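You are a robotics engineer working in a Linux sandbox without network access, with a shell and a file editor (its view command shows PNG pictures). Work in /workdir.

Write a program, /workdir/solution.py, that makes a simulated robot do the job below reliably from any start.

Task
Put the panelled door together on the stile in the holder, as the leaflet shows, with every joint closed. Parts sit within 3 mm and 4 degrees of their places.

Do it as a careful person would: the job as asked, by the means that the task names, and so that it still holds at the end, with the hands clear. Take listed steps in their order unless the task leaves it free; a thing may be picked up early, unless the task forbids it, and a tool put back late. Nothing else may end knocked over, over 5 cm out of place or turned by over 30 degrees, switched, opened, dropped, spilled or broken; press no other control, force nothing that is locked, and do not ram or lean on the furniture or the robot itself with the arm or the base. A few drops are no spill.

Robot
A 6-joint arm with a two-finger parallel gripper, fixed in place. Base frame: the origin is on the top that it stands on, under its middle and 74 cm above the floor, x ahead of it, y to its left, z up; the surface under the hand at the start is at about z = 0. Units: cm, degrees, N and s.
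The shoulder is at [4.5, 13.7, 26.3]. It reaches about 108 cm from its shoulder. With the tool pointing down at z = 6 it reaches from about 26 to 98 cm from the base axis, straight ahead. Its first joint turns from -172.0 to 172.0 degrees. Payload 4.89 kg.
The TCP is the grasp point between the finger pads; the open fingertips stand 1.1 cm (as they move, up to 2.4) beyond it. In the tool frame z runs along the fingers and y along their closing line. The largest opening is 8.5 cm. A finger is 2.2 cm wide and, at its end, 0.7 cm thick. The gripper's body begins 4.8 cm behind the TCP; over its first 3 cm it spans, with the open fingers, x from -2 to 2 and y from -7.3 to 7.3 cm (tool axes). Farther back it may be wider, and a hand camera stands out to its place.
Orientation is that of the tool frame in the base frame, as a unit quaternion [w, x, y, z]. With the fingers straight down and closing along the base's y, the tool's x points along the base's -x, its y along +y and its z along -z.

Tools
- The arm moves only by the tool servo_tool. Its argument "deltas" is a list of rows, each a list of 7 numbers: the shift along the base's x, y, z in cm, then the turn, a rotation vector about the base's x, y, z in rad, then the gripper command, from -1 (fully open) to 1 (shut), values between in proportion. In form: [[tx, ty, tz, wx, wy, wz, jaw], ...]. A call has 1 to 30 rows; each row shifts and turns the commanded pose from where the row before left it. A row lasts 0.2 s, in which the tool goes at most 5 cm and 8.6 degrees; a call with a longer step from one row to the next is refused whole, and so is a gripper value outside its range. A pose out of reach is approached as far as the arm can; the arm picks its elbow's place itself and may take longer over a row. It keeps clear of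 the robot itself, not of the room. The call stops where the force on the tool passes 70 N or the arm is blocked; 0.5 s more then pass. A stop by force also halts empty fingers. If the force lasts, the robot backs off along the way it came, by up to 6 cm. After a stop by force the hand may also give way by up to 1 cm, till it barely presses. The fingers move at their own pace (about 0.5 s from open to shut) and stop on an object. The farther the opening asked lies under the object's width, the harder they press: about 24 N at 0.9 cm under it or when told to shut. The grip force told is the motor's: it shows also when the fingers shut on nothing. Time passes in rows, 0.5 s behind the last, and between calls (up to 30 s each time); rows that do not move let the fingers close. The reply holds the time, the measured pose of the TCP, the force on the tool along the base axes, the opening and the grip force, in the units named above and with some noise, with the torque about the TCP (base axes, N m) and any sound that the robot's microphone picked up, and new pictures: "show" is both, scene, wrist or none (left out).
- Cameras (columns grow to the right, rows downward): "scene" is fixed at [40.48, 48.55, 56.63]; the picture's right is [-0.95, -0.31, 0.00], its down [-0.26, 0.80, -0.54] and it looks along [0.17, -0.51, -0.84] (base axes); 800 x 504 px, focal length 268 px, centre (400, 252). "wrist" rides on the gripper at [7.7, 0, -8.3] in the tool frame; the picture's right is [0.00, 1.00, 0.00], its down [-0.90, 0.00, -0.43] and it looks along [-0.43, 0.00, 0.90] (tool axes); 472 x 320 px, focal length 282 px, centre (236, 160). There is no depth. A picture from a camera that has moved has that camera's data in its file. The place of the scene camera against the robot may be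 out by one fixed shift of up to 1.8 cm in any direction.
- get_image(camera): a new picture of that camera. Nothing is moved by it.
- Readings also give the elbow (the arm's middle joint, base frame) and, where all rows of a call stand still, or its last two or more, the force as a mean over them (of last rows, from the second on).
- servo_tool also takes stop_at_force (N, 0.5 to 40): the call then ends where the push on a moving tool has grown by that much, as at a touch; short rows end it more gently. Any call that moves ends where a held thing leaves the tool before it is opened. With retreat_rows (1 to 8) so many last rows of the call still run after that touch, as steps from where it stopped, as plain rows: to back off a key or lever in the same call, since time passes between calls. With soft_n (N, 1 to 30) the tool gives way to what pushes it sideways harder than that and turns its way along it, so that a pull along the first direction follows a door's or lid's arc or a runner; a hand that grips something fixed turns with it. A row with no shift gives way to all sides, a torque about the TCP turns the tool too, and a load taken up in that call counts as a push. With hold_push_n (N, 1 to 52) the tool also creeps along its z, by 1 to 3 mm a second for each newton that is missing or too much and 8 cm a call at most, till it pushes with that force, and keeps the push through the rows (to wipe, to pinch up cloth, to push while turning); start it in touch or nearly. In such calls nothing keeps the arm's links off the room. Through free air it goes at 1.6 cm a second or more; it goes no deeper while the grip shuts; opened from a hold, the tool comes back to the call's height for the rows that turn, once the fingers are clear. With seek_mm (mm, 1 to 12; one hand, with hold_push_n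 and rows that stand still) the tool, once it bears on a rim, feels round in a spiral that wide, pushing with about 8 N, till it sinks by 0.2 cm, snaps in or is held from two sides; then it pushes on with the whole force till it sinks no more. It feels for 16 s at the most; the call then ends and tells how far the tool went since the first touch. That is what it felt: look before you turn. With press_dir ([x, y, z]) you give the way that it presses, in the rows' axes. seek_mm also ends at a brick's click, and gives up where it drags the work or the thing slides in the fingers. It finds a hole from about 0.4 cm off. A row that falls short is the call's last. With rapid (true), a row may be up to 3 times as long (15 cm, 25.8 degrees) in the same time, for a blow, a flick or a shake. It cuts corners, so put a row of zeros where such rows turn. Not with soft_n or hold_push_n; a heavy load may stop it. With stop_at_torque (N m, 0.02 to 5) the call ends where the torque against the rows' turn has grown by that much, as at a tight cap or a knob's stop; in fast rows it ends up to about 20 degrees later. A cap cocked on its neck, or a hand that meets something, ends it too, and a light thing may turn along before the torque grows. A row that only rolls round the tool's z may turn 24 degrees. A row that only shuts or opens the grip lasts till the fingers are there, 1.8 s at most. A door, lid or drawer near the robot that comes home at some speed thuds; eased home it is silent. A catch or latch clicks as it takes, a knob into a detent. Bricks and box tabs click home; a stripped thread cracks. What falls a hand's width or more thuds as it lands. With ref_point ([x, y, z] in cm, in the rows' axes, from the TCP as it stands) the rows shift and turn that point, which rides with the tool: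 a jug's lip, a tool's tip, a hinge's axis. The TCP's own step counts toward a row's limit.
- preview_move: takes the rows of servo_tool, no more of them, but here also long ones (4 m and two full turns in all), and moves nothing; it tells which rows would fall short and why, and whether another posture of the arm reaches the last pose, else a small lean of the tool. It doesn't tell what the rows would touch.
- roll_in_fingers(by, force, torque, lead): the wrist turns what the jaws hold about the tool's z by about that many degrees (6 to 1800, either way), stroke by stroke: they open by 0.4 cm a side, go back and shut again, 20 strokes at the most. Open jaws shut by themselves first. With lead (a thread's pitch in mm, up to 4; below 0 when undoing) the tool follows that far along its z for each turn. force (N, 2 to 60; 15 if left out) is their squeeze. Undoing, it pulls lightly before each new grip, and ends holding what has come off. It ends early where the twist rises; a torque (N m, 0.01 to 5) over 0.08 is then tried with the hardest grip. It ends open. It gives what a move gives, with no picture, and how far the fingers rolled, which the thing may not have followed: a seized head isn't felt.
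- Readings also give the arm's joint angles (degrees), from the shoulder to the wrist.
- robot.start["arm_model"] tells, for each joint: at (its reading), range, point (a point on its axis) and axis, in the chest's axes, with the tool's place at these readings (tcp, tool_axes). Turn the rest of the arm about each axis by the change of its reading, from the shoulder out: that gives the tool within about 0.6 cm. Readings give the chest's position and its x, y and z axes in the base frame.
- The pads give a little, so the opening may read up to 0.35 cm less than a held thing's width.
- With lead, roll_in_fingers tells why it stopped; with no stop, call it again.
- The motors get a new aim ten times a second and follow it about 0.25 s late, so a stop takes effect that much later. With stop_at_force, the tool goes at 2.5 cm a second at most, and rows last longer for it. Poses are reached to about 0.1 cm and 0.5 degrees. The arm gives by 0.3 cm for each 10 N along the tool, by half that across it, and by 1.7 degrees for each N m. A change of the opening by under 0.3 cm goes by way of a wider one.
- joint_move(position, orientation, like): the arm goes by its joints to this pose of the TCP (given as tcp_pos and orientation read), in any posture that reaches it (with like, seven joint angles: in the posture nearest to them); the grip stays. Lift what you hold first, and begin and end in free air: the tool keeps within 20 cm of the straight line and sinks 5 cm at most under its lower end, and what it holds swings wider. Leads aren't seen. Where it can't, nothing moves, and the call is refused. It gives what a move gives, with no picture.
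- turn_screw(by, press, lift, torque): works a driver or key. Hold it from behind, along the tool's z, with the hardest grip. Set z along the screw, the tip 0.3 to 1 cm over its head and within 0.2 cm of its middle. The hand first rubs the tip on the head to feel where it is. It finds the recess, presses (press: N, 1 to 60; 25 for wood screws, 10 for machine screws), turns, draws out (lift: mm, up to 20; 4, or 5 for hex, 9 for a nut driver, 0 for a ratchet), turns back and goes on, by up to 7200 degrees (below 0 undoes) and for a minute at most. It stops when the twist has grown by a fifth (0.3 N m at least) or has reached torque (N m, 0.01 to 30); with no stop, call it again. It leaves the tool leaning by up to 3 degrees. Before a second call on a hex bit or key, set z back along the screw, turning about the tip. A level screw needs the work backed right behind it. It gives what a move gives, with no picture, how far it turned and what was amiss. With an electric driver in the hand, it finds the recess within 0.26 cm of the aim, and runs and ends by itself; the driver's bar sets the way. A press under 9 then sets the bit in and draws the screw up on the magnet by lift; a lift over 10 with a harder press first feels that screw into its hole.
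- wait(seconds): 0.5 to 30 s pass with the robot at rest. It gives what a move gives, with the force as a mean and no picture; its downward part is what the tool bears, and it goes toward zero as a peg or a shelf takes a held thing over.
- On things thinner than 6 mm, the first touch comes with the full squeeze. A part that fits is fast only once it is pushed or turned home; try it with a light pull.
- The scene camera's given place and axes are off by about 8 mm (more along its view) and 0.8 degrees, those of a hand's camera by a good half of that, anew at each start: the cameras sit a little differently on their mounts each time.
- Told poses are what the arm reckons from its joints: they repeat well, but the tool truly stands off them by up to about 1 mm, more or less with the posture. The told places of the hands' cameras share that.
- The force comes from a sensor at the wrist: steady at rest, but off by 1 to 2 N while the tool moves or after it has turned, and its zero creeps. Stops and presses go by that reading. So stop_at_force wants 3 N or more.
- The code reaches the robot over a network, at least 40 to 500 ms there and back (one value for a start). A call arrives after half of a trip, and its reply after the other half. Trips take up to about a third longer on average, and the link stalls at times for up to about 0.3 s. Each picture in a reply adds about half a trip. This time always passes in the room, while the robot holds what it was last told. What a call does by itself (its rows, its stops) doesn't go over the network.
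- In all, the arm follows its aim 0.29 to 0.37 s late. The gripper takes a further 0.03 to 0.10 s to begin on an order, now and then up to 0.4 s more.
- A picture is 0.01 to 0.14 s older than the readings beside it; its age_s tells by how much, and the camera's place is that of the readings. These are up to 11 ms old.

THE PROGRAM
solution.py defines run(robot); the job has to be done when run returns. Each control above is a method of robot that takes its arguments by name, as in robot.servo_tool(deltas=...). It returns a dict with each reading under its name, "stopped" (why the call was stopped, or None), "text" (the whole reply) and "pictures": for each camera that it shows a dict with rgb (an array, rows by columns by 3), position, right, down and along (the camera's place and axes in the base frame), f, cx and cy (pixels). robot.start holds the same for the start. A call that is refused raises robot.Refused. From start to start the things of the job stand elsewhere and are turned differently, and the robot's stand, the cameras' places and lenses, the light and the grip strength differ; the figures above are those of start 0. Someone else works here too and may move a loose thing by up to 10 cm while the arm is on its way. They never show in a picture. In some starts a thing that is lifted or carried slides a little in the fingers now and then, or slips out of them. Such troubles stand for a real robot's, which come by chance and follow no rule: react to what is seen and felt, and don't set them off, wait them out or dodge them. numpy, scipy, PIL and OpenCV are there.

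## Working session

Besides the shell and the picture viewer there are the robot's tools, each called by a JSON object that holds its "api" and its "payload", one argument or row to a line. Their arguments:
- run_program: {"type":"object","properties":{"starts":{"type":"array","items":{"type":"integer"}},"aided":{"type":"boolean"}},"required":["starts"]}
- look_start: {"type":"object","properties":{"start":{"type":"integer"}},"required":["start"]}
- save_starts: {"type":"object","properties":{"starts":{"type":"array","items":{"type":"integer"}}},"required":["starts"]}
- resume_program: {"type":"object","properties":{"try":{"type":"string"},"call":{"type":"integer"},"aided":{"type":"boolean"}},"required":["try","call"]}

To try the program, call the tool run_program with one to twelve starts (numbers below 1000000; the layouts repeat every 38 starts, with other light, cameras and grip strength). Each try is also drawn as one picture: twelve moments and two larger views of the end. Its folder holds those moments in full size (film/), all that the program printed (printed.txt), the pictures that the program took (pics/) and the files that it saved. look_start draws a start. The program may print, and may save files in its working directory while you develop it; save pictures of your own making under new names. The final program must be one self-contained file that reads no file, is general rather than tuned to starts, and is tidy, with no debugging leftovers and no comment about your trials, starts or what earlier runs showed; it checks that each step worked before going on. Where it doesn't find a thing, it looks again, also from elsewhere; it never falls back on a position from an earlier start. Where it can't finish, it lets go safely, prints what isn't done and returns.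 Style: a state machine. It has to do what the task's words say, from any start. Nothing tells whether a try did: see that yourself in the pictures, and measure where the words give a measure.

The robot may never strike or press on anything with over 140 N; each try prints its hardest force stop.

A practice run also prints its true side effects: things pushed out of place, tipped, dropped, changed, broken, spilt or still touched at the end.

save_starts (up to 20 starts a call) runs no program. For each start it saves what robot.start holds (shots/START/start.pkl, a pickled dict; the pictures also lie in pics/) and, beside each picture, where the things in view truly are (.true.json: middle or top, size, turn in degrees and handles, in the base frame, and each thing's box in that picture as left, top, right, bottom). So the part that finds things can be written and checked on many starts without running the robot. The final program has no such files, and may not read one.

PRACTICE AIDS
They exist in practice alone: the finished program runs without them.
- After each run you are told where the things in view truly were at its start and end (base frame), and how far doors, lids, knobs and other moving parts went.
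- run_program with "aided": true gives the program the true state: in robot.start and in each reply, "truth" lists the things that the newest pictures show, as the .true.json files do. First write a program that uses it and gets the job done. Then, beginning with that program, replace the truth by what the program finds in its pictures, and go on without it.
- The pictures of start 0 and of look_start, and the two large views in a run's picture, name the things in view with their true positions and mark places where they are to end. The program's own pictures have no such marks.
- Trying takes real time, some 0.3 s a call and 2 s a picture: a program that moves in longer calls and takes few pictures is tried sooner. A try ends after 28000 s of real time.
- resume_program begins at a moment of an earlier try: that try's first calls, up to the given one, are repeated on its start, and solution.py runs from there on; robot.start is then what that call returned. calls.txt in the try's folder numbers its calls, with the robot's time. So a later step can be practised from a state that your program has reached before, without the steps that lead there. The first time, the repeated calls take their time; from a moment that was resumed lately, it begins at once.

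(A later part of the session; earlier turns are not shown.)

```bash
cd /workdir && cat src/d_arm.py src/e_vision.py
```

```text
# ---------------------------------------------------------------------------------------------
# Moving the arm
# ---------------------------------------------------------------------------------------------

SENSOR_BACK = 14.0


def between(start, end, pace):
    """Poses, one a row, on the straight way from start to end."""
    step = step_between(start, end)
    count = 1 + int(max(np.linalg.norm(step[:3]) / pace, np.linalg.norm(step[3:]) / min(0.1, pace / 12)))
    return [stepped(start, step * (row + 1) / count) for row in range(count)]


def eased(count):
    """Shares of a move for so many rows, starting and ending gently."""
    speeds = np.minimum(np.minimum(np.arange(count), np.arange(count)[::-1]) + 1, 3)
    return np.cumsum(speeds) / speeds.sum()


class Arm:
    """Sends rows to the robot and keeps track of the commanded pose and the last reading."""

    def __init__(self, robot):
        self.robot = robot
        self.kinematics = Kinematics(robot.start)
        self.reading = robot.start
        self.aim = self.tool
        self.jaw = -1.0

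    @property
    def tool(self):
        return pose(Rotation.from_quat(np.roll(self.reading["orientation"], -1)).as_matrix(), self.reading["tcp_pos"])

    @property
    def joints(self):
        return np.delete(np.array(self.reading["joint angles"], float), 2)

    @property
    def gap(self):
        return self.reading["finger_gap"]

    @property
    def torque(self):
        """The torque (N cm) about the wrist's sensor, where the force reading's drift does not enter it."""
        return 100 * np.array(self.reading["moment"]) + np.cross(SENSOR_BACK * self.tool[:3, 2], self.reading["wrist_force"])

    def call(self, control, goal, **arguments):
        try:
            self.reading = control(**arguments)
        except self.robot.Refused as refusal:
            raise Trouble(f"a move was refused: {refusal}") from refusal
        self.aim = self.tool if self.reading["stopped"] else goal
        return self.reading["stopped"]

    def send(self, poses, **options):
        """Goes through the poses, one a row. Returns why the arm stopped short, or None."""
        for first in range(0, len(poses), 30):
            chunk = list(poses[first:first + 30])
            rows = [[*step_between(a, b).tolist(), self.jaw] for a, b in zip([self.aim] + chunk, chunk)]
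            if self.call(self.robot.servo_tool, chunk[-1], deltas=rows, **options):
                break
        return self.reading["stopped"]

    def line(self, goal, pace=2.0, rest=0, **options):
        """Goes straight to a pose at so many cm a row. Returns why the arm stopped short, or None."""
        return self.send(between(self.aim, goal, pace) + [goal] * rest, **options)

    def touch(self, shift, force, pace):
        """Shifts the tool till it meets something, which it then rests against. Returns whether it did."""
        start, way = self.aim, unit(shift)
        stopped = self.line(shifted(start, shift), pace, stop_at_force=force)
        if stopped:
            self.aim = shifted(start, way * np.dot(self.tool[:3, 3] - start[:3, 3], way))
        return bool(stopped)

    def follow(self, route, pace):
        """Goes through joint waypoints; by a joint move where the wrist is straight. Returns why it stopped, or None."""
        rows = []
        for a, b in zip(route, route[1:]):
            for count in itertools.count(1 + int(np.abs(b - a).max() / (2.2 * pace))):
                joints = a + np.outer(np.r_[0, eased(count)], b - a)
                tools = self.kinematics.chain(joints)[0]
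                steps = np.array([step_between(*pair) for pair in zip(tools, tools[1:])])
                if np.linalg.norm(steps.reshape(-1, 2, 3) * [[1], [34]], axis=2).max() < pace:
                    rows.extend(joints[1:])
                    break
        self.aim, crossing = self.tool, False
        for straight, group in itertools.groupby(rows + rows[-1:], lambda row: abs(row[4]) < STRAIGHT_WRIST):
            joints = np.array(list(group))
            tools = self.kinematics.chain(joints)[0]
            if not straight and (crossing and self.swing(tools[0], joints[0]) or self.send(tools)):
                break
            crossing = straight
        return self.reading["stopped"]

    def swing(self, goal, joints):
        quaternion = np.roll(Rotation.from_matrix(goal[:3, :3]).as_quat(), 1)
        return self.call(self.robot.joint_move, goal, position=goal[:3, 3].tolist(), orientation=quaternion.tolist(),
                         like=np.insert(joints, 2, 0).tolist())

    def set_gap(self, gap):
        self.jaw = float(np.clip(1 - 2 * gap / FULL_GAP, -1, 1))

    def open_to(self, gap):
        self.set_gap(gap)
        self.send([self.aim] * 4)

    def relax(self):
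        """Lets the tool give way till nothing strains it."""
        self.send([self.aim] * 8, soft_n=2)
        self.aim = self.tool


# ---------------------------------------------------------------------------------------------
# Pictures
# ---------------------------------------------------------------------------------------------

GAMMA = 2.2
ON_TABLE = np.eye(6)[[0, 1, 5]]


class View:
    """A picture, with the place from which it was taken."""

    def __init__(self, picture, mount=np.eye(4), screens=()):
        self.rgb = np.asarray(picture["rgb"], np.float32)
        self.told = pose(axes_from(picture["along"], np.asarray(picture["right"])), picture["position"])
        self.camera = self.told @ mount
        self.focal = picture["f"]
        self.centre = np.array([picture["cx"], picture["cy"]]) - 0.5
        self.screens = list(screens)

    @property
    def eye(self):
        return self.camera[:3, 3]

    def bare(self):
        """The same view with nothing counted as hidden by the fingers."""
        view = copy.copy(self)
        view.screens = []
        return view

    def project(self, points, camera=None):
        local = apply(inverse(self.camera if camera is None else camera), points)
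        return self.centre + self.focal * local[..., :2] / np.maximum(local[..., 2:], 1e-3)

    def on_plane(self, pixels, height):
        """Where the rays through pixels meet a level plane."""
        flat = (np.asarray(pixels, float) - self.centre) / self.focal
        rays = flat @ self.camera[:3, :2].T + self.camera[:3, 2]
        return self.eye + rays * (height - self.eye[2]) / np.minimum(rays[..., 2:], -1e-3)

    def frames(self, points, border=3):
        pixels = self.project(points)
        return ((pixels > border) & (pixels < np.array(self.rgb.shape[1::-1]) - 1 - border)).all(-1)

    def shows(self, points, screens=(), border=3):
        visible = self.frames(points, border)
        for screen in [*self.screens, *screens]:
            visible &= ~screen.hides(points, self.eye)
        return visible

    def at(self, pixels):
        """Colours at a 2-D array of pixel positions."""
        return cv2.remap(self.rgb, pixels.astype(np.float32), None, cv2.INTER_LINEAR, borderMode=cv2.BORDER_REPLICATE)

    def colours(self, points):
        return self.at(self.project(points)[None])[0]


def tone_of(colours, tone):
    """A value that is higher on a part than around it: pale wood is light, walnut is reddish."""
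    red, green = colours[..., 0], colours[..., 1]
    return np.log(red + 12) if tone == "light" else 2.5 * np.log((red + 6) / (green + 6))


def is_wood(colours):
    red, green, blue = np.moveaxis(colours + 2, -1, 0)
    return (red > 1.25 * blue) & (red > green) & (green > 1.08 * blue)


def find_rectangles(view, half, height, around, radius, count=6, cell=0.3):
    """Poses of light, wood-coloured level rectangles of a given size, the most distinct first."""
    span = np.arange(-radius - half[0], radius + half[0], cell)
    grid = np.stack(np.broadcast_arrays(around[0] + span, around[1] + span[:, None], height), -1)
    colours, shown = view.at(view.project(grid)), view.frames(grid)
    light = cv2.GaussianBlur(tone_of(colours, "light"), (0, 0), 1.1)
    slope = np.dstack(np.gradient(light)[::-1]) * shown[..., None]
    slope /= np.maximum(np.linalg.norm(slope, axis=-1, keepdims=True), 0.06)
    layers = np.dstack([slope, is_wood(colours) & shown]).astype(np.float32)
    size, middle = (len(span), len(span)), (len(span) - 1) / 2
    long, short = (int(round(h / cell)) for h in half)
    best, best_angle = np.zeros(size, np.float32), np.zeros(size)
    for angle in np.arange(0, 180, 1.5 if half[0] > 10 else 4):
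        warp = cv2.getRotationMatrix2D((middle, middle), angle, 1)
        sx, sy, wood = cv2.split(cv2.warpAffine(layers, warp, size))
        cos, sin, _ = heading(angle).astype(np.float32)
        ends = cv2.blur(cos * sx + sin * sy, (1, 2 * short - 1))
        flanks = cv2.blur(cos * sy - sin * sx, (2 * long - 1, 1))
        sides = np.array([np.roll(ends, long, 1), -np.roll(ends, -long, 1),
                          np.roll(flanks, short, 0), -np.roll(flanks, -short, 0)])
        score = (0.7 * sides.mean(0) + 0.3 * sides.min(0)) * cv2.blur(wood, (2 * long - 1, 2 * short - 1))
        score = cv2.warpAffine(score, warp, size, flags=cv2.INTER_LINEAR | cv2.WARP_INVERSE_MAP)
        best_angle[score > best] = angle
        best = np.maximum(best, score)
    best[np.linalg.norm(grid[..., :2] - around[:2], axis=-1) > radius] = 0
    found = []
    while len(found) < count and best.max() > 0.25:
        row, column = np.unravel_index(best.argmax(), size)
        found.append((float(best[row, column]), pose(rotation(UP, best_angle[row, column]), grid[row, column])))
        cv2.circle(best, (int(column), int(row)), int(2.5 / cell), 0, -1)
    return found


@dataclass
class Match:
    """Edge points of a shape and where one picture shows them."""
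    view: View
    edges: np.ndarray
    normals: np.ndarray
    pixels: np.ndarray
    found: np.ndarray

    def errors(self, frame, camera=None):
        seen = self.view.project(apply(frame, self.edges["point"]), camera)
        return ((seen - self.pixels) * self.normals).sum(1)


def match_edges(view, shape, frame, reach, screens=(), facing=UP):
    """Looks up to reach pixels across each visible edge point for the step that belongs to it."""
    edges = shape.edges
    points, faces = apply(frame, edges["point"]), edges["facing"] @ frame[:3, :3].T
    keep = ((unit(view.eye - points) * faces).sum(1) > 0.1) & view.shows(points, [*screens, *shape.at(frame)])
    if facing is not None:
        keep &= faces @ facing > 0.7
    edges, points, faces = edges[keep], points[keep], faces[keep]
    if not len(edges):
        return Match(view, edges, np.zeros((0, 2)), np.zeros((0, 2)), np.zeros(0, bool))
    outward = edges["outward"] @ frame[:3, :3].T
    pixels = view.project(points)
    tangents = unit(view.project(points + 0.02 * np.cross(faces, outward)) - pixels)
    normals = tangents[:, ::-1] * [1, -1]
    normals *= np.sign(((view.project(points + 0.02 * outward) - pixels) * normals).sum(1))[:, None]
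    offsets = np.arange(-reach - 3, reach + 3.1, 0.5)
    across = pixels[:, None] + normals[:, None] * offsets[:, None]
    tone = tone_of(np.mean([view.at(across + tangents[:, None] * t) for t in (-1.2, 0, 1.2)], 0), shape.tone)
    contrast = -2 * gaussian_filter1d(tone, 1.5, axis=1, order=1)
    drop = -gaussian_filter1d(np.exp(GAMMA * tone), 1.5, axis=1, order=1) if shape.tone == "light" else contrast
    peak = (drop >= np.roll(drop, 1, 1)) & (drop > np.roll(drop, -1, 1)) & (np.abs(offsets) <= reach)
    merit = np.where(peak & (contrast > 0.035), np.minimum(contrast, 0.12) * (1 - 0.5 * np.abs(offsets) / reach), 0)
    best, rows = np.clip(merit.argmax(1), 1, len(offsets) - 2), np.arange(len(edges))
    before, top, after = drop[rows, best - 1], drop[rows, best], drop[rows, best + 1]
    offset = offsets[best] + 0.25 * (before - after) / np.minimum(before - 2 * top + after, -1e-9)
    return Match(view, edges, normals, pixels + normals * offset[:, None], merit.max(1) > 0)


def fit(views, shape, frame, freedom=ON_TABLE, reaches=(6, 3, 2), screens=(), facing=UP):
    """Moves a pose along the given freedoms till the shape's edges lie on those in the pictures.

    Returns the pose, the share of the visible edges that the pictures bear out, and how many sides were in view.
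    """
    stiffness = 0.3 * np.linalg.norm(freedom * [1, 1, 1, 8, 8, 8], axis=1)
    for reach in reaches:
        matches = [match_edges(view, shape, frame, reach, screens, facing) for view in views]

        def errors(amounts):
            moved = stepped(frame, amounts @ freedom)
            return np.concatenate([m.errors(moved)[m.found] for m in matches] + [amounts * stiffness])

        amounts = least_squares(errors, np.zeros(len(freedom)), loss="cauchy", f_scale=reach / 5, max_nfev=15).x
        frame = stepped(frame, amounts @ freedom)
    sides = np.concatenate([m.edges["side"] for m in matches])
    borne_out = np.concatenate([m.found & (np.abs(m.errors(frame)) < 1.1) for m in matches])
    shares = [borne_out[sides == side].mean() for side in np.unique(sides) if (sides == side).sum() >= 3]
    return frame, float(np.mean(shares)) if shares else 0.0, len(shares)
```

```bash
cd /workdir && cat src/f_find.py src/g_bench.py src/h_hand.py
```

```text
# ---------------------------------------------------------------------------------------------
# Finding things in pictures
# ---------------------------------------------------------------------------------------------

FLAT = rotation(EX, 90)
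LIES = {  # shape: (half size of the upper face, its height, the part's axes) for each way to lie
    RAIL: [((6, 2), 2, rotation(UP, 90) @ FLAT), ((6, 1), 4, rotation(EY, -90))],
    STILE: [((17.5, 2), 2, FLAT), ((17.5, 1), 4, rotation(EX, 180))],
}


def calibrate(views, tools, shape, frame):
    """How the wrist camera truly sits, and the holder's pose, from views of the holder and the open fingers."""
    mount = np.eye(4)
    for reach in (12, 6, 3, 2, 2):
        holder = [match_edges(view, shape, frame, reach) for view in views]
        fingers = [(match_edges(view.bare(), FINGERS, tool, reach, facing=None), tool)
                   for view, tool in zip(views, tools) if reach < 6]

        def errors(x):
            camera, moved = stepped(mount, x[:6]), stepped(frame, np.r_[x[6:9], 0, 0, x[9]])
            pairs = [(match, moved) for match in holder] + fingers
            return np.concatenate([m.errors(at, m.view.told @ camera)[m.found] for m, at in pairs] + [x])

        x = least_squares(errors, np.zeros(10), loss="cauchy", f_scale=reach / 5, max_nfev=15).x
        mount, frame = stepped(mount, x[:6]), stepped(frame, np.r_[x[6:9], 0, 0, x[9]])
        for view in views:
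            view.camera = view.told @ mount
    return mount, frame


def find_lying(view, shape, around, radius, screens=()):
    """Poses, with their support, of the parts of one shape that lie on the bench near a point."""
    found = []
    for half, height, axes in LIES[shape]:
        for score, top in find_rectangles(view, half, height, around, radius):
            if score > 0.42:
                frame, support, sides = fit([view], shape, top @ pose(axes, -UP * height / 2), screens=screens)
                if support > 0.8 and sides >= 4:
                    found.append((support, frame))
    return found


def best_overlap(views, stands_out, half, frames):
    """Of many poses of an upright rectangle, the one that covers just what stands out, and how well."""
    corners = np.array([(x, 0, z) for x in np.linspace(-1, 1, 9) for z in np.linspace(-1, 1, 7)])
    rim = corners[np.abs(corners).max(1) == 1]
    frames = np.array(frames)
    score = np.zeros(len(frames))
    for view in views:
        mask = stands_out(cv2.GaussianBlur(view.rgb, (0, 0), 1))
        for grow, worth in ((-0.8, (-0.5, 1)), (1.0, (0, -0.6))):
            points = np.einsum("nij,kj->nki", frames[:, :3, :3], rim * (np.array(half) + grow)) + frames[:, None, :3, 3]
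            column, row = np.clip(view.project(points).round(), 0, np.array(mask.shape[::-1]) - 1).astype(int).T
            score += (np.take(worth, mask[row, column]).T * view.shows(points)).mean(1) / len(views)
    return frames[score.argmax()], score.max()


def search_upright(views, stands_out, half, inner, start, spans):
    """Searches places and headings round a pose, in ever finer grids, for an upright rectangle."""
    score = 0
    for counts, steps in spans:
        grid = itertools.product(*(np.arange(-n, n + 1) * step for n, step in zip(counts, steps)))
        turns = {turn: rotation(UP, turn) for turn in np.arange(-counts[2], counts[2] + 1) * steps[2]}
        frames = [start @ pose(turns[turn], [x, y, 0]) @ inner for x, y, turn in grid]
        best, score = best_overlap(views, stands_out, half, frames)
        start = best @ inverse(inner)
    return start, score


def is_walnut(rgb):
    red, green, _ = np.moveaxis((rgb + 4) / (np.median(rgb[::4, ::4], axis=(0, 1)) + 4), -1, 0)
    return (red > 1.26 * green) & (green < 1.0) & (red > 0.25)


def is_paper(rgb):
    red, _, blue = np.moveaxis((rgb + 4) / (np.percentile(rgb[::4, ::4], 40, axis=(0, 1)) + 4), -1, 0)
    return (blue > 1.45) & (blue > 0.85 * red)


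def walnut_places(view, screens):
    """Points, at the height of a racked panel's middle, behind the walnut-coloured pixels of a picture."""
    mask = is_walnut(cv2.GaussianBlur(view.rgb, (0, 0), 1)).astype(np.uint8)
    mask = cv2.morphologyEx(mask, cv2.MORPH_OPEN, np.ones((5, 5), np.uint8))
    points = view.on_plane(np.argwhere(mask[::3, ::3])[:, ::-1] * 3, PANEL_IN_RACK)
    return points[view.shows(view.on_plane(view.project(points), 0), screens)]


def find_panel(views, shape, around):
    """The pose of a panel that stands near a pose on the bench, or None."""
    spans = [((8, 8, 6), (1.0, 1.0, 15)), ((4, 4, 4), (0.3, 0.3, 2))]
    raised = pose(place=PANEL_IN_RACK * UP)
    frame, score = search_upright(views, is_walnut, shape.boxes[0].half, raised, around, spans)
    frame, support, sides = fit(views, shape, frame @ raised, facing=None)
    debug("panel", shape.name, score, support, sides)
    return frame if score > 0.3 and support > 0.6 and sides >= 3 else None


def groove_depth(view, frame, outward, along, half_length):
    """How much darker the middle of a part's narrow face is than both its lips; grooves give over 0.2."""
    across = np.cross(outward, along)
    line = 2 * outward + np.outer(np.linspace(-half_length, half_length, 25), along)
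    light = {offset: np.median(tone_of(view.colours(apply(frame, line + offset * across)), "light"))
             for offset in (-0.65, -0.2, -0.1, 0, 0.1, 0.2, 0.65)}
    return min(light.pop(-0.65), light.pop(0.65)) - min(light.values())


def mortise_side(view, frame):
    """Above 0 if a stile's middle mortise shows as a dark patch at +x in its groove, below 0 if at -x."""
    eye = apply(inverse(frame), view.eye)

    def light(start, end):
        x = np.linspace(start, end, 12)
        x += (eye[0] - x) * GROOVE_DEPTH / (eye[2] - 2 + GROOVE_DEPTH)
        mouth = [(at, y * np.sign(eye[1]), 2) for at in x for y in (0, 0.1, 0.2)]
        return tone_of(view.colours(apply(frame, mouth)), "light").mean()

    def darkness(x):
        return min(light(x - 2.3, x - 1.4) - light(x - 1, x), light(x + 1.4, x + 2.3) - light(x, x + 1))

    return darkness(MIDDLE_MORTISE) - darkness(-MIDDLE_MORTISE)


# ---------------------------------------------------------------------------------------------
# What is known about the bench
# ---------------------------------------------------------------------------------------------

HALF_TURN = {name: pose(rotation(axis, 180)) for name, axis in zip("xyz", np.eye(3))}
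SYMMETRIES = [np.eye(4), *HALF_TURN.values()]


@dataclass(eq=False)
class Part:
    """A rail's grooves are noted by side (+1 or -1 along its x); a stile is "read" once its frame is certain."""
    shape: Shape
    pose: np.ndarray
    grooves: dict = field(default_factory=dict)
    read: bool = False

    @property
    def place(self):
        return self.pose[:3, 3]

    @property
    def boxes(self):
        return self.shape.at(self.pose)

    @property
    def lies_flat(self):
        return abs(self.pose[2, 1]) > 0.7


class Bench:
    """The holder's frame has x along the holder and y toward the robot's side; the door's x points to the short panel."""

    def __init__(self):
        self.holder = self.door = self.leaflet = self.rack = None
        self.loose = []
        self.fitted = {}
        self.surveyed = False

    def set_holder(self, frame):
        facing_robot = np.dot(frame[:2, 1], frame[:2, 3]) < 0
        self.holder = frame if facing_robot else frame @ HALF_TURN["z"]

    def point(self, *places):
        return apply(self.holder, places)

    def solids(self, without=None):
        """The boxes of everything that has been found on the bench."""
        boxes = HOLDER.at(self.holder)
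        for part in [*self.loose, *self.fitted.values()]:
            boxes += part.boxes if part is not without else []
        if self.rack is not None:
            boxes.append(box([0, 0, 1.6], [6, 7.5, 1.6]).placed(self.rack))
        if self.leaflet is not None:
            boxes += [board.placed(self.leaflet) for board in LEAFLET]
        return boxes

    def obstacles(self, without=None):
        """What the arm keeps off: the bench, the things on it, and the unseen room behind them."""
        boxes = [box([0, 0, -50], [300, 300, 50])]
        if self.holder is None:
            return boxes
        unseen = [box([0, -88, 0], [300, 50, 300])]
        if self.leaflet is None:
            unseen.append(box([0, -28, 0], [70, 20, 27]))
        if not self.surveyed:
            unseen.append(box([0, 0, 0], [70, 40, 16]))
        return boxes + self.solids(without) + [space.placed(self.holder) for space in unseen]


# ---------------------------------------------------------------------------------------------
# The hand: looking, taking, carrying and letting go
# ---------------------------------------------------------------------------------------------

APPROACH = 7.5


@dataclass
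class Grasp:
    """The tool's pose in a part's frame, and the part's width between the fingers."""
    pose: np.ndarray
    width: float
    cost: float

    @property
    def opening(self):
        return self.width + 1.0


@dataclass
class Plan:
    """How a part is taken and where it is set, with the arm's posture at both places."""
    grasp: Grasp
    goal: np.ndarray
    taking: int
    setting: int
    cost: float


def grasps_for(part, leans, shifts=(0,)):
    """Grasps from above across a part, the hand leaning along its length; earlier leans and shifts are preferred."""
    up = np.round(part.pose[2, :3])
    half = part.shape.boxes[0].half
    length = UP if part.shape is RAIL else EX
    width = 2 * abs(np.dot(np.cross(up, length), half))
    depth = 1.75
    if part.shape in (LONG_PANEL, SHORT_PANEL):
        width, depth = 1.4, 5.0
    result = []
    for (i, lean), (j, shift), ahead in itertools.product(enumerate(leans), enumerate(shifts), (length, -length)):
        cos, sin, _ = heading(lean)
        axes = axes_from(sin * ahead - cos * up, ahead)
        lowest = fingertip(width) * cos + 1.1 * abs(sin)
        place = up * (abs(np.dot(up, half)) - depth + lowest) + ahead * (shift - 1.3 * sin)
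        result.append(Grasp(pose(axes, place), width, i + 1.5 * j))
    return result


class Hand:
    def __init__(self, robot, bench):
        self.robot, self.bench, self.arm = robot, bench, Arm(robot)
        self.mount = np.eye(4)
        self.held = None
        self.hold = np.eye(4)
        self.held_gap = 0.0

    def planner(self, gap=None, without=None, loaded=True):
        load = self.held.shape.at(self.hold) if self.held and loaded else ()
        return Planner(self.arm.kinematics, self.bench.obstacles(without), self.arm.gap if gap is None else gap, load)

    def check(self, stopped):
        """Raises Trouble if the held part is gone or a move stopped short."""
        if self.held and abs(self.arm.gap - self.held_gap) > 0.5:
            name, self.held = self.held.shape.name, None
            raise Trouble(f"the {name} slipped out of the fingers")
        if stopped:
            raise Trouble(stopped)

    def go(self, goal, posture=1):
        """Takes the tool to a pose along a free path."""
        planner = self.planner()
        joints = planner.kinematics.solve(goal, posture)[0]
        route = None if np.isnan(joints[0]) else planner.path(self.arm.joints, joints)
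        if route is None:
            raise Trouble("there is no free way for the arm")
        self.check(self.arm.follow(route, pace=3.5 if self.held else 4.2))

    def slide(self, goal, pace=1.5, **options):
        """A straight move that must not meet anything."""
        self.check(self.arm.line(goal, pace, **options))

    def shift(self, by, pace=1.5, **options):
        self.slide(shifted(self.arm.aim, by), pace, **options)

    def touch(self, shift, force, pace=0.12):
        """A slow straight move that ends at a touch. Returns whether there was one."""
        touched = self.arm.touch(shift, force, pace)
        self.check(None)
        return touched

    def settle(self, goal):
        """Goes to a near pose in free air, and trims the command till the readings agree with it."""
        self.slide(goal, rest=1)
        for _ in range(2):
            error = step_between(self.arm.tool, goal)
            if np.linalg.norm(error[:3]) > 1 or np.linalg.norm(error[3:]) > 0.05:
                raise Trouble("the arm does not reach its pose")
            if np.linalg.norm(error[:3]) < 0.03 and np.linalg.norm(error[3:]) < 0.002:
                break
            self.slide(stepped(self.arm.aim, error), rest=1)

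    def picture(self):
        tool, gap = self.arm.tool, self.arm.gap
        fingers = [box([0, side * (gap / 2 + 1), fingertip(gap) - 5], [1.2, 1, 5.1]).placed(tool) for side in (1, -1)]
        return View(self.robot.get_image(camera="wrist")["pictures"]["wrist"], self.mount, fingers)

    def look(self, points, eyes):
        """A wrist picture of all the points, from the first of the camera places that the arm can take, or None."""
        points = np.asarray(points, float)
        aims = np.array(list(itertools.product(range(0, 360, 15), (0, -10, 10, -18, 18), (0, -14, 14))))
        turns = Rotation.from_euler("ZXY", aims, degrees=True).as_matrix()
        if self.arm.jaw > -1:
            self.arm.open_to(FULL_GAP)
        planner = self.planner()
        for eye in eyes:
            cameras = np.tile(pose(place=eye), (len(aims), 1, 1))
            cameras[:, :3, :3] = axes_from(points.mean(0) - eye, heading(7)) @ turns
            local = np.einsum("nji,kj->nki", cameras[:, :3, :3], points - eye)
            x, y = np.abs(local[..., 0] / local[..., 2]), local[..., 1] / local[..., 2]
            framed = ((x < 0.8) & (np.abs(y) < 0.53) & ((y < 0.17) | (x < 0.29))).all(1)
            if not framed.any():
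                continue
            tools = cameras[framed] @ inverse(CAMERA_IN_TOOL)
            joints, room = planner.rate(tools)
            cost = travel(self.arm.joints, joints) + np.abs(aims[framed, 1:]).sum(1) - 6 * np.minimum(room, 4)
            for index in sorted(np.flatnonzero(room > 1.5), key=cost.__getitem__)[:2]:
                if planner.path(self.arm.joints, joints[index]) is not None:
                    self.go(tools[index])
                    return self.picture()
        return None

    def plan_transfer(self, part, grasps, goals, stroke, start=None):
        """The best Plan to take a part and to lower it over a stroke (from, to) above one of the goals, or None."""
        planner = self.planner(grasps[0].opening, without=part)
        picks = np.array([(part.pose if start is None else start) @ grasp.pose for grasp in grasps])
        pick_joints, pick_room = planner.rate_strokes(picks, [APPROACH * UP])
        options = [(index, goal) for index in np.flatnonzero(pick_room >= 0) for goal in goals]
        if not options:
            return None
        chosen = [index for index, _ in options]
        places = np.array([shifted(goal, stroke[1] * UP) @ grasps[index].pose for index, goal in options])
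        joints, room = planner.rate_strokes(places, [(stroke[0] - stroke[1]) * UP, -5 * places[:, :3, 2]])
        cost = np.array([grasps[index].cost for index in chosen]) + travel(pick_joints[chosen], joints) / 60
        cost += strain(joints) + strain(pick_joints[chosen])
        cost[(room < 0) | (places[:, 2, 2] > 0.05)] = np.inf
        best = cost.argmin()
        index, goal = options[best]
        plan = Plan(grasps[index], goal, np.sign(pick_joints[index, 4]), np.sign(joints[best, 4]), cost[best])
        return plan if np.isfinite(plan.cost) else None

    def take(self, part, plan):
        """Looks once more at a part from just above, grips it and lifts it."""
        grasp = plan.grasp
        self.go(shifted(part.pose @ grasp.pose, APPROACH * UP), plan.taking)
        if part.shape.tone == "light":
            frame, support, _ = fit([self.picture()], part.shape, part.pose, screens=self.bench.solids(part))
            debug("last look", support, step_between(part.pose, frame) * [1, 1, 1, 57, 57, 57])
            if support < 0.6:
                raise Trouble(f"the {part.shape.name} is no longer where it was seen")
            part.pose = frame
        goal = part.pose @ grasp.pose
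        self.arm.open_to(grasp.opening)
        self.settle(shifted(goal, (2.5 if part.shape.tone == "light" else 6) * UP))
        debug("before", self.picture() and 0)
        self.shift((goal[2, 3] - self.arm.tool[2, 3]) * UP, pace=0.3, stop_at_force=6)
        self.arm.open_to(grasp.width + 0.1)
        self.arm.open_to(0)
        debug("gripped", self.arm.gap, step_between(self.arm.tool, goal) * [1, 1, 1, 57, 57, 57])
        if not -0.5 < self.arm.gap - grasp.width < 0.25:
            raise Trouble(f"the fingers did not close on the {part.shape.name}")
        error = step_between(inverse(grasp.pose), inverse(self.arm.tool) @ part.pose)
        self.hold = stepped(inverse(grasp.pose), error * [1, 0, 1, 0, 1, 0])
        self.held, self.held_gap = part, self.arm.gap
        self.bench.loose.remove(part)
        self.check_hold()
        self.shift(2 * UP, pace=0.5)
        self.shift((APPROACH - 2) * UP)
        self.check_hold()

    @property
    def carried(self):
        """The pose of the held part."""
        return self.arm.tool @ self.hold

    def tool_for(self, frame):
        """The tool pose that gives the held part this pose."""
        return frame @ inverse(self.hold)

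    def check_hold(self):
        """Measures how the part now sits between the fingers, where it can slide and swivel."""
        view, (x, y, z) = self.picture(), self.arm.tool[:3, :3].T
        freedom = np.array([[*x, 0, 0, 0], [*z, 0, 0, 0], [0, 0, 0, *y]])
        frame, support, sides = fit([view], self.held.shape, self.carried, freedom, (12, 6, 3, 2), facing=None)
        hold = inverse(self.arm.tool) @ frame
        debug("hold", support, sides, step_between(self.hold, hold) * [1, 1, 1, 57, 57, 57])
        debug_truth(self)

    def release(self, back=5.0):
        """Opens the fingers a little and draws them back along their length."""
        part, self.held = self.held, None
        part.pose = self.carried
        self.arm.open_to(self.held_gap + 1.2)
        self.slide(self.arm.aim @ pose(place=-back * UP), pace=1.0)
        return part
```

```bash
cd /workdir && cat src/i_survey.py src/j_join.py
```

```text
# ---------------------------------------------------------------------------------------------
# Surveying the bench and reading the parts
# ---------------------------------------------------------------------------------------------

def corners(x0, x1, y0, y1, z=0.0):
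    return [(x, y, z) for x in (x0, x1) for y in (y0, y1)]


def eyes_over(place, heights):
    """Camera places above a point: straight over it first, then more and more to a side."""
    offsets = [np.zeros(3)] + [reach * heading(angle) for reach in (5, 11, 18) for angle in range(0, 360, 60)]
    return [place * [1, 1, 0] + offset + height * UP for offset in offsets for height in heights]


class Surveyor:
    def __init__(self, hand):
        self.hand, self.arm, self.bench = hand, hand.arm, hand.bench

    def find_holder(self):
        """Finds the holder in the scene picture or, failing that, by turning the hand's camera all round."""
        self.hand.slide(shifted(self.arm.aim, max(40 - self.arm.aim[2, 3], 0) * UP), pace=4)
        lookout = self.arm.aim
        for turn in (None, 0, 65, 130, -65, -130, 180):
            self.bench.holder = None
            if turn is None:
                view = View(self.hand.robot.get_image(camera="scene")["pictures"]["scene"])
            else:
                goal = lookout @ pose(rotation(UP, turn))
                if self.hand.planner().rate(goal)[1][0] < 0:
                    continue
                self.hand.go(goal)
                view = self.hand.picture()
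            for score, top in find_rectangles(view, (20, 3.6), HOLDER_TOP, np.zeros(3), 80, count=1, cell=0.5):
                debug("holder", turn, score)
                if score > 0.5 and self.measure_holder(shifted(top, -HOLDER_TOP * UP)):
                    return
        self.bench.holder = None
        raise Trouble("the holder was not found")

    def measure_holder(self, guess):
        """Confirms the holder from above, and measures it and the wrist camera from several sides."""
        bench, views, tools = self.bench, [], []
        bench.set_holder(guess)
        view = self.hand.look(bench.point(*corners(-25, 25, -10, 10)), eyes_over(guess[:3, 3], (42, 48)))
        found = find_rectangles(view, (20, 3.6), HOLDER_TOP, guess[:3, 3], 15, count=1) if view else []
        if not found or found[0][0] < 0.5:
            return False
        bench.set_holder(shifted(found[0][1], -HOLDER_TOP * UP))
        views, tools = [view], [self.arm.tool]
        first = self.arm.aim
        for roll, lean in ((70, 0), (-70, 0), (0, 25), (30, -15)):
            around = turned(shifted(first, -5 * UP), bench.holder[:3, 0], -lean, bench.holder[:3, 3])
            goals = [turned(around, around[:3, :3] @ CAMERA_IN_TOOL[:3, 2], roll * share, bench.holder[:3, 3])
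                     for share in (1, 0.7, -1.8, 0.4)]
            goals = [goal for goal, room in zip(goals, self.hand.planner().rate(goals)[1]) if room > 1.5]
            if goals:
                self.hand.go(goals[0])
                views.append(self.hand.picture())
                tools.append(self.arm.tool)
        for view in views:
            view.camera = view.told
        self.hand.mount, frame = calibrate(views, tools, HOLDER, bench.holder)
        bench.set_holder(frame)
        empty, filled = (fit(views, shape, frame, reaches=(2,))[1] for shape in (EMPTY_HOLDER, FILLED_HOLDER))
        debug("calibrated", len(views), frame[:3, 3], empty, filled, step_between(np.eye(4), self.hand.mount))
        if filled > empty:
            bench.fitted["first stile"] = Part(STILE, shifted(frame, SEAT * UP))
        return max(empty, filled) > 0.75

    def survey(self):
        """Looks over the bench for the leaflet, the rack and all loose rails and stiles."""
        bench, views = self.bench, []
        for x, y in ((-30, 4), (0, -8), (30, 4)):
            view = self.hand.look(bench.point(*corners(x - 26, x + 26, y - 14, y + 14)),
                                  eyes_over(bench.point([x * 0.8, max(y, 0), 0])[0], (50, 55)))
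            views += [view] if view else []
        if bench.leaflet is None:
            self.find_leaflet(views)
        self.note_parts(views)
        if bench.rack is None:
            self.find_rack(views)
        bench.surveyed = True

    def find_leaflet(self, views):
        spans = [((14, 4, 3), (4, 3, 10)), ((4, 4, 4), (0.7, 0.6, 1.5))]
        behind = self.bench.holder @ pose(rotation(UP, 180), [0, -24, 0])
        frame, score = search_upright(views, is_paper, [21, 0, 14.85], LEAFLET_PAGE, behind, spans)
        debug("leaflet", frame[:3, 3], score)
        if score > 0.08:
            self.bench.leaflet = frame

    def note_parts(self, views):
        """Renews the list of lying parts; one that has not moved keeps what was read of it."""
        bench = self.bench
        before = bench.loose
        bench.loose = [part for part in before if part.shape not in LIES]
        screens = bench.solids()
        found = [(support, shape, frame) for view in views for shape in LIES
                 for support, frame in find_lying(view, shape, view.on_plane(view.centre, 0), 42, screens)]
        for _, shape, frame in sorted(found, key=lambda item: (item[1] is RAIL, -item[0])):
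            frame = shifted(frame, bench.holder[2, 3] * UP)
            core = apply(frame, shape.boxes[0].spheres()[:, :3])
            if all(solid.distance(core).min() > 0.2 for solid in bench.solids()):
                same = [part for part in before if part.shape is shape and part.boxes[0].distance(core).max() < -0.5]
                bench.loose.append(same[0] if same else Part(shape, frame))
        debug("parts", *[(part.shape.name, part.place.round(1).tolist()) for part in bench.loose])

    def find_rack(self, views):
        """The rack is where most walnut is seen on the bench."""
        bench = self.bench
        points = np.vstack([np.zeros((0, 3))] + [walnut_places(view, bench.solids()) for view in views])
        points = points[(np.abs(apply(inverse(bench.holder), points)[:, :2]) < [55, 22]).all(1)]
        for _ in range(3):
            if len(points) < 20:
                break
            near = np.linalg.norm(points[:, None] - points, axis=-1) < 12
            crowd = near[near.sum(1).argmax()]
            bench.rack = pose(bench.holder[:3, :3], [*points[crowd].mean(0)[:2], bench.holder[2, 3]])
            if self.find_panels():
                return
            points, bench.rack = points[~crowd], None

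    def find_panels(self):
        """Looks down into the rack, where the panels show apart from each other."""
        bench = self.bench
        wanted = [shape for shape in (LONG_PANEL, SHORT_PANEL) if shape.name not in bench.fitted]
        for aside in (0, 2.5, -2.5):
            view = self.hand.look(apply(bench.rack, corners(-9, 9, -6, 6, 15)),
                                  eyes_over(apply(bench.rack, aside * EY), (41, 46)))
            frames = {shape: find_panel([view], shape, bench.rack) if view else None for shape in wanted}
            panels = [Part(shape, frame) for shape, frame in frames.items() if frame is not None]
            bench.loose = [part for part in bench.loose if part.shape in LIES] + panels
            if len(panels) == 2:
                bench.rack[:2, 3] = (panels[0].place + panels[1].place)[:2] / 2
            if len(panels) == len(wanted):
                break
        return bool(panels)

    def look_at(self, part, points, eyes):
        """A picture of a part, which must still be where it was; None if the camera cannot get there."""
        view = self.hand.look(apply(part.pose, points), eyes)
        if view is not None:
            frame, support, _ = fit([view], part.shape, part.pose, reaches=(4, 2), screens=self.bench.solids(part))
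            debug("look at", part.shape.name, support, step_between(part.pose, frame) * [1, 1, 1, 57, 57, 57])
            if support < 0.5:
                raise Trouble(f"the {part.shape.name} is no longer where it was seen")
            part.pose = frame
        return view

    def is_grooved(self, part, outward, along):
        """Whether a narrow face of a part has a groove; None if it cannot be seen."""
        normal, length = part.pose[:3, :3] @ outward, part.pose[:3, :3] @ along
        points = np.array([2.05 * outward + 4.5 * end * along for end in (1, 0, -1)])
        low = apply(part.pose, points) - 0.65 * UP * part.lies_flat
        slopes = np.radians([45, 38, 30] if part.lies_flat else [90])
        eyes = [part.place + distance * (np.sin(slope) * normal + np.cos(slope) * UP) + aside * length
                for slope in slopes for aside in (0, 8, -8) for distance in (21, 17, 26)]
        eyes = [eye for eye in eyes if not any(solid.hides(low, eye).sum() > 1 for solid in self.bench.solids(part))]
        view = self.look_at(part, points * 1.7, eyes)
        if view is None:
            return None
        depth = groove_depth(view, part.pose, outward, along, 4.5)
        debug("groove", part.place, normal, depth)
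        return bool(depth > 0.17)

    def read_rails(self):
        """Finds out which edges of the loose rails are grooved, the edges that face the robot first."""
        rails = [part for part in self.bench.loose if part.shape is RAIL]
        edges = [(rail, side) for rail in rails for side in (1, -1)]
        edges.sort(key=lambda edge: (edge[1] * np.dot(edge[0].pose[:3, 0], edge[0].place) > 0, np.linalg.norm(edge[0].place)))
        for rail, side in edges:
            self.deduce_grooves(rails)
            if side not in rail.grooves:
                grooved = self.is_grooved(rail, side * EX, UP)
                if grooved is not None:
                    rail.grooves[side] = grooved
        self.deduce_grooves(rails)
        return rails

    def deduce_grooves(self, rails):
        """Every rail has a groove, and just one of the three has two."""
        plain = sum(False in rail.grooves.values() for rail in rails)
        twin_known = "middle rail" in self.bench.fitted or any(sum(rail.grooves.values()) == 2 for rail in rails)
        for rail in rails:
            if len(rail.grooves) == 1:
                (side, grooved), = rail.grooves.items()
                if not grooved or twin_known or plain == 2:
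                    rail.grooves[-side] = not (grooved and twin_known)
            rail.read = len(rail.grooves) == 2

    def measure_stile(self, stile):
        """Measures a stile in a picture that shows both its ends."""
        ends = [(x, y, z) for x in (-19, 19) for y in (-1, 1) for z in (-2, 2)]
        return self.look_at(stile, ends, eyes_over(stile.place, (31, 36, 44)))

    def read_stile(self, stile):
        """Turns a stile's frame so that the groove is at +z and the middle mortise at +x. Returns whether it could."""
        if stile.read:
            return True
        if np.dot(stile.pose[:3, 2], self.bench.holder[:3, 1] + UP) < 0:
            stile.pose = stile.pose @ HALF_TURN["y"]
        for _ in range(1 + stile.lies_flat):
            evidence = 0.0
            for slopes in ((20, 26), (16, 30), (24, 33)):
                length, _, normal = stile.pose[:3, :3].T
                slopes = np.radians(slopes) * stile.lies_flat
                eyes = [stile.place + distance * (np.cos(slope) * normal + np.sin(slope) * UP) + aside * length
                        for slope in slopes for aside in (0, 6, -6, 12, -12) for distance in (24, 20, 30, 38)]
                mouth = apply(stile.pose, [(-5, 0, 2.1), (5, 0, 2.1)])
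                eyes = [eye for eye in eyes if not any(s.hides(mouth, eye).any() for s in self.bench.solids(stile))]
                view = self.look_at(stile, [(-8, 0, 2), (8, 0, 2)], eyes)
                if view is None or groove_depth(view, stile.pose, UP, EX, 7) < 0.17:
                    break
                evidence += mortise_side(view, stile.pose)
                debug("mortise", evidence, stile.pose[:3, 0], groove_depth(view, stile.pose, UP, EX, 7))
                if abs(evidence) > 0.08:
                    stile.pose = stile.pose if evidence > 0 else stile.pose @ HALF_TURN["z"]
                    stile.read = True
                    return True
            stile.pose = stile.pose @ HALF_TURN["y"]
        return False


# ---------------------------------------------------------------------------------------------
# Making the joints, by touch
# ---------------------------------------------------------------------------------------------

TENON = 2.0
SLOT_DEPTH = HOLDER_TOP + 2 - SEAT


def to_and_fro(step, count):
    """0, +step, -step, +2 step, -2 step and so on."""
    return [0.0] + [side * step * n for n in range(1, count + 1) for side in (1, -1)]


class Joiner:
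    """Lowers the held part into its place. Heights are those of the part above its seat."""

    def __init__(self, hand, plan):
        self.hand, self.arm, self.plan, self.goal = hand, hand.arm, plan, plan.goal
        self.along, self.through = hand.bench.holder[:3, :2].T

    @property
    def height(self):
        return self.hand.carried[2, 3] - self.goal[2, 3]

    def hover(self, frame):
        """Carries the part to a pose, and allows for how it then sits in the fingers."""
        self.hand.go(self.hand.tool_for(shifted(frame, 2 * UP)), self.plan.setting)
        self.hand.check_hold()
        self.hand.settle(self.hand.tool_for(frame))

    def sink(self, height, force, pace=0.12):
        """Lowers the part to a height unless it meets something. Returns whether it got there."""
        self.hand.touch((height - self.height) * UP, force, pace)
        debug_join(self, "sink", height)
        return self.height < height + 0.25

    def feel_in(self, height, force, offsets):
        """Tries offsets (along, through, twist) from where the part hangs till it sinks to a height."""
        start, middle = self.arm.tool, self.hand.carried[:3, 3]
        for along, through, twist in offsets:
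            if along or through or twist:
                self.hand.settle(shifted(turned(start, UP, twist, middle), along * self.along + through * self.through))
            if self.sink(height, force):
                return
            self.hand.shift((start[2, 3] - self.arm.tool[2, 3]) * UP)
        raise Trouble(f"the {self.hand.held.shape.name} does not find its way in")

    def seat(self, force):
        """Pushes the part home, giving way to the joint wherever it binds."""
        for _ in range(6):
            before = self.height
            self.sink(-0.04 * force - 0.4, force, pace=0.2)
            self.arm.relax()
            if self.height < 0.08 or before - self.height < 0.03:
                break
        if abs(self.height) > 0.35:
            raise Trouble(f"the {self.hand.held.shape.name} does not go home")

    def first_stile(self):
        """One end goes in first, wiped across the slot till it drops; the rest follows like a scissor blade."""
        hand, foot = self.hand, self.goal[:3, 3] + 17.5 * self.along - 2 * UP
        tilted = shifted(turned(self.goal, self.through, 4, foot), -0.7 * self.along)
        self.hover(shifted(tilted, (SLOT_DEPTH + 0.5) * UP))
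        start, free = self.arm.aim, self.arm.torque
        corners = [shifted(start, 0.3 * (-1) ** n * self.through * (0 < n < 8) - 0.15 * n * UP) for n in range(9)]
        hand.check(self.arm.send([row for a, b in zip(corners, corners[1:]) for row in between(a, b, 0.1)]))
        debug_join(self, "wiped", (self.arm.torque - free) @ self.through)
        if abs(np.dot(self.arm.torque - free, self.through)) > 25:
            raise Trouble("the stile's end does not drop into the holder")
        hand.touch(-0.7 * UP, 4)
        hand.touch(1.6 * self.along, 4, pace=0.08)
        debug_join(self, "wall", 0)
        foot = hand.carried[:3, 3] + foot - self.goal[:3, 3] - 1.2 * UP
        hand.slide(turned(shifted(self.arm.aim, 0.08 * self.along), self.through, -4, foot), pace=0.06)
        debug_join(self, "level", (self.arm.torque - free) @ self.through)
        self.seat(15)
        hand.release()

    def rail(self):
        """The tenon first finds the groove, then the mortise in the groove's floor."""
        inward = -0.15 * np.sign(np.dot(self.goal[:3, 3] - self.hand.bench.holder[:3, 3], self.along))
        self.hover(shifted(self.goal, (TENON + 0.4) * UP + inward * self.along))
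        self.feel_in(TENON - 0.55, 8, [(0, through, 0) for through in to_and_fro(0.15, 5)])
        self.feel_in(TENON - GROOVE_DEPTH - 0.6, 10, [(along - inward, 0, 0) for along in to_and_fro(0.12, 2)])
        self.seat(20)
        self.hand.release()

    def panel(self):
        """The panel passes between the rails' upper tenons, finds both grooves and slides down them."""
        shoulders = 12 + GROOVE_DEPTH
        self.hover(shifted(self.goal, (shoulders + TENON + 0.5) * UP))
        self.feel_in(shoulders + 0.4, 4, [(along, 0, 0) for along in to_and_fro(0.25, 4)])
        self.feel_in(shoulders - 0.6, 6, self.across(self.hand.held.shape.boxes[0].half[0]))
        self.seat(12)
        self.hand.release(7)

    def closing_stile(self):
        """The stile is hung on the three tenons, as deep as the finger under it allows."""
        hand = self.hand
        self.hover(shifted(self.goal, (TENON + 0.4) * UP))
        self.feel_in(TENON - 0.6, 8, self.across(END_MORTISE))
        away = -np.sign(np.dot(self.arm.tool[:3, 2], self.through)) * self.through
        self.arm.set_gap(hand.held_gap + 0.5)
        hand.held = None
        hand.shift(0.2 * UP, rest=4)
        hand.shift(2.5 * away, pace=0.2)
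        hand.slide(self.arm.aim @ pose(place=-3 * UP))

    @staticmethod
    def across(half_length):
        """Offsets that move both ends of a part through the door, each for itself; the small ones first."""
        ends = sorted(itertools.product(to_and_fro(0.15, 2), repeat=2), key=lambda pair: np.hypot(*pair))
        return [(0, (a + b) / 2, np.degrees((a - b) / 2 / half_length)) for a, b in ends]
```

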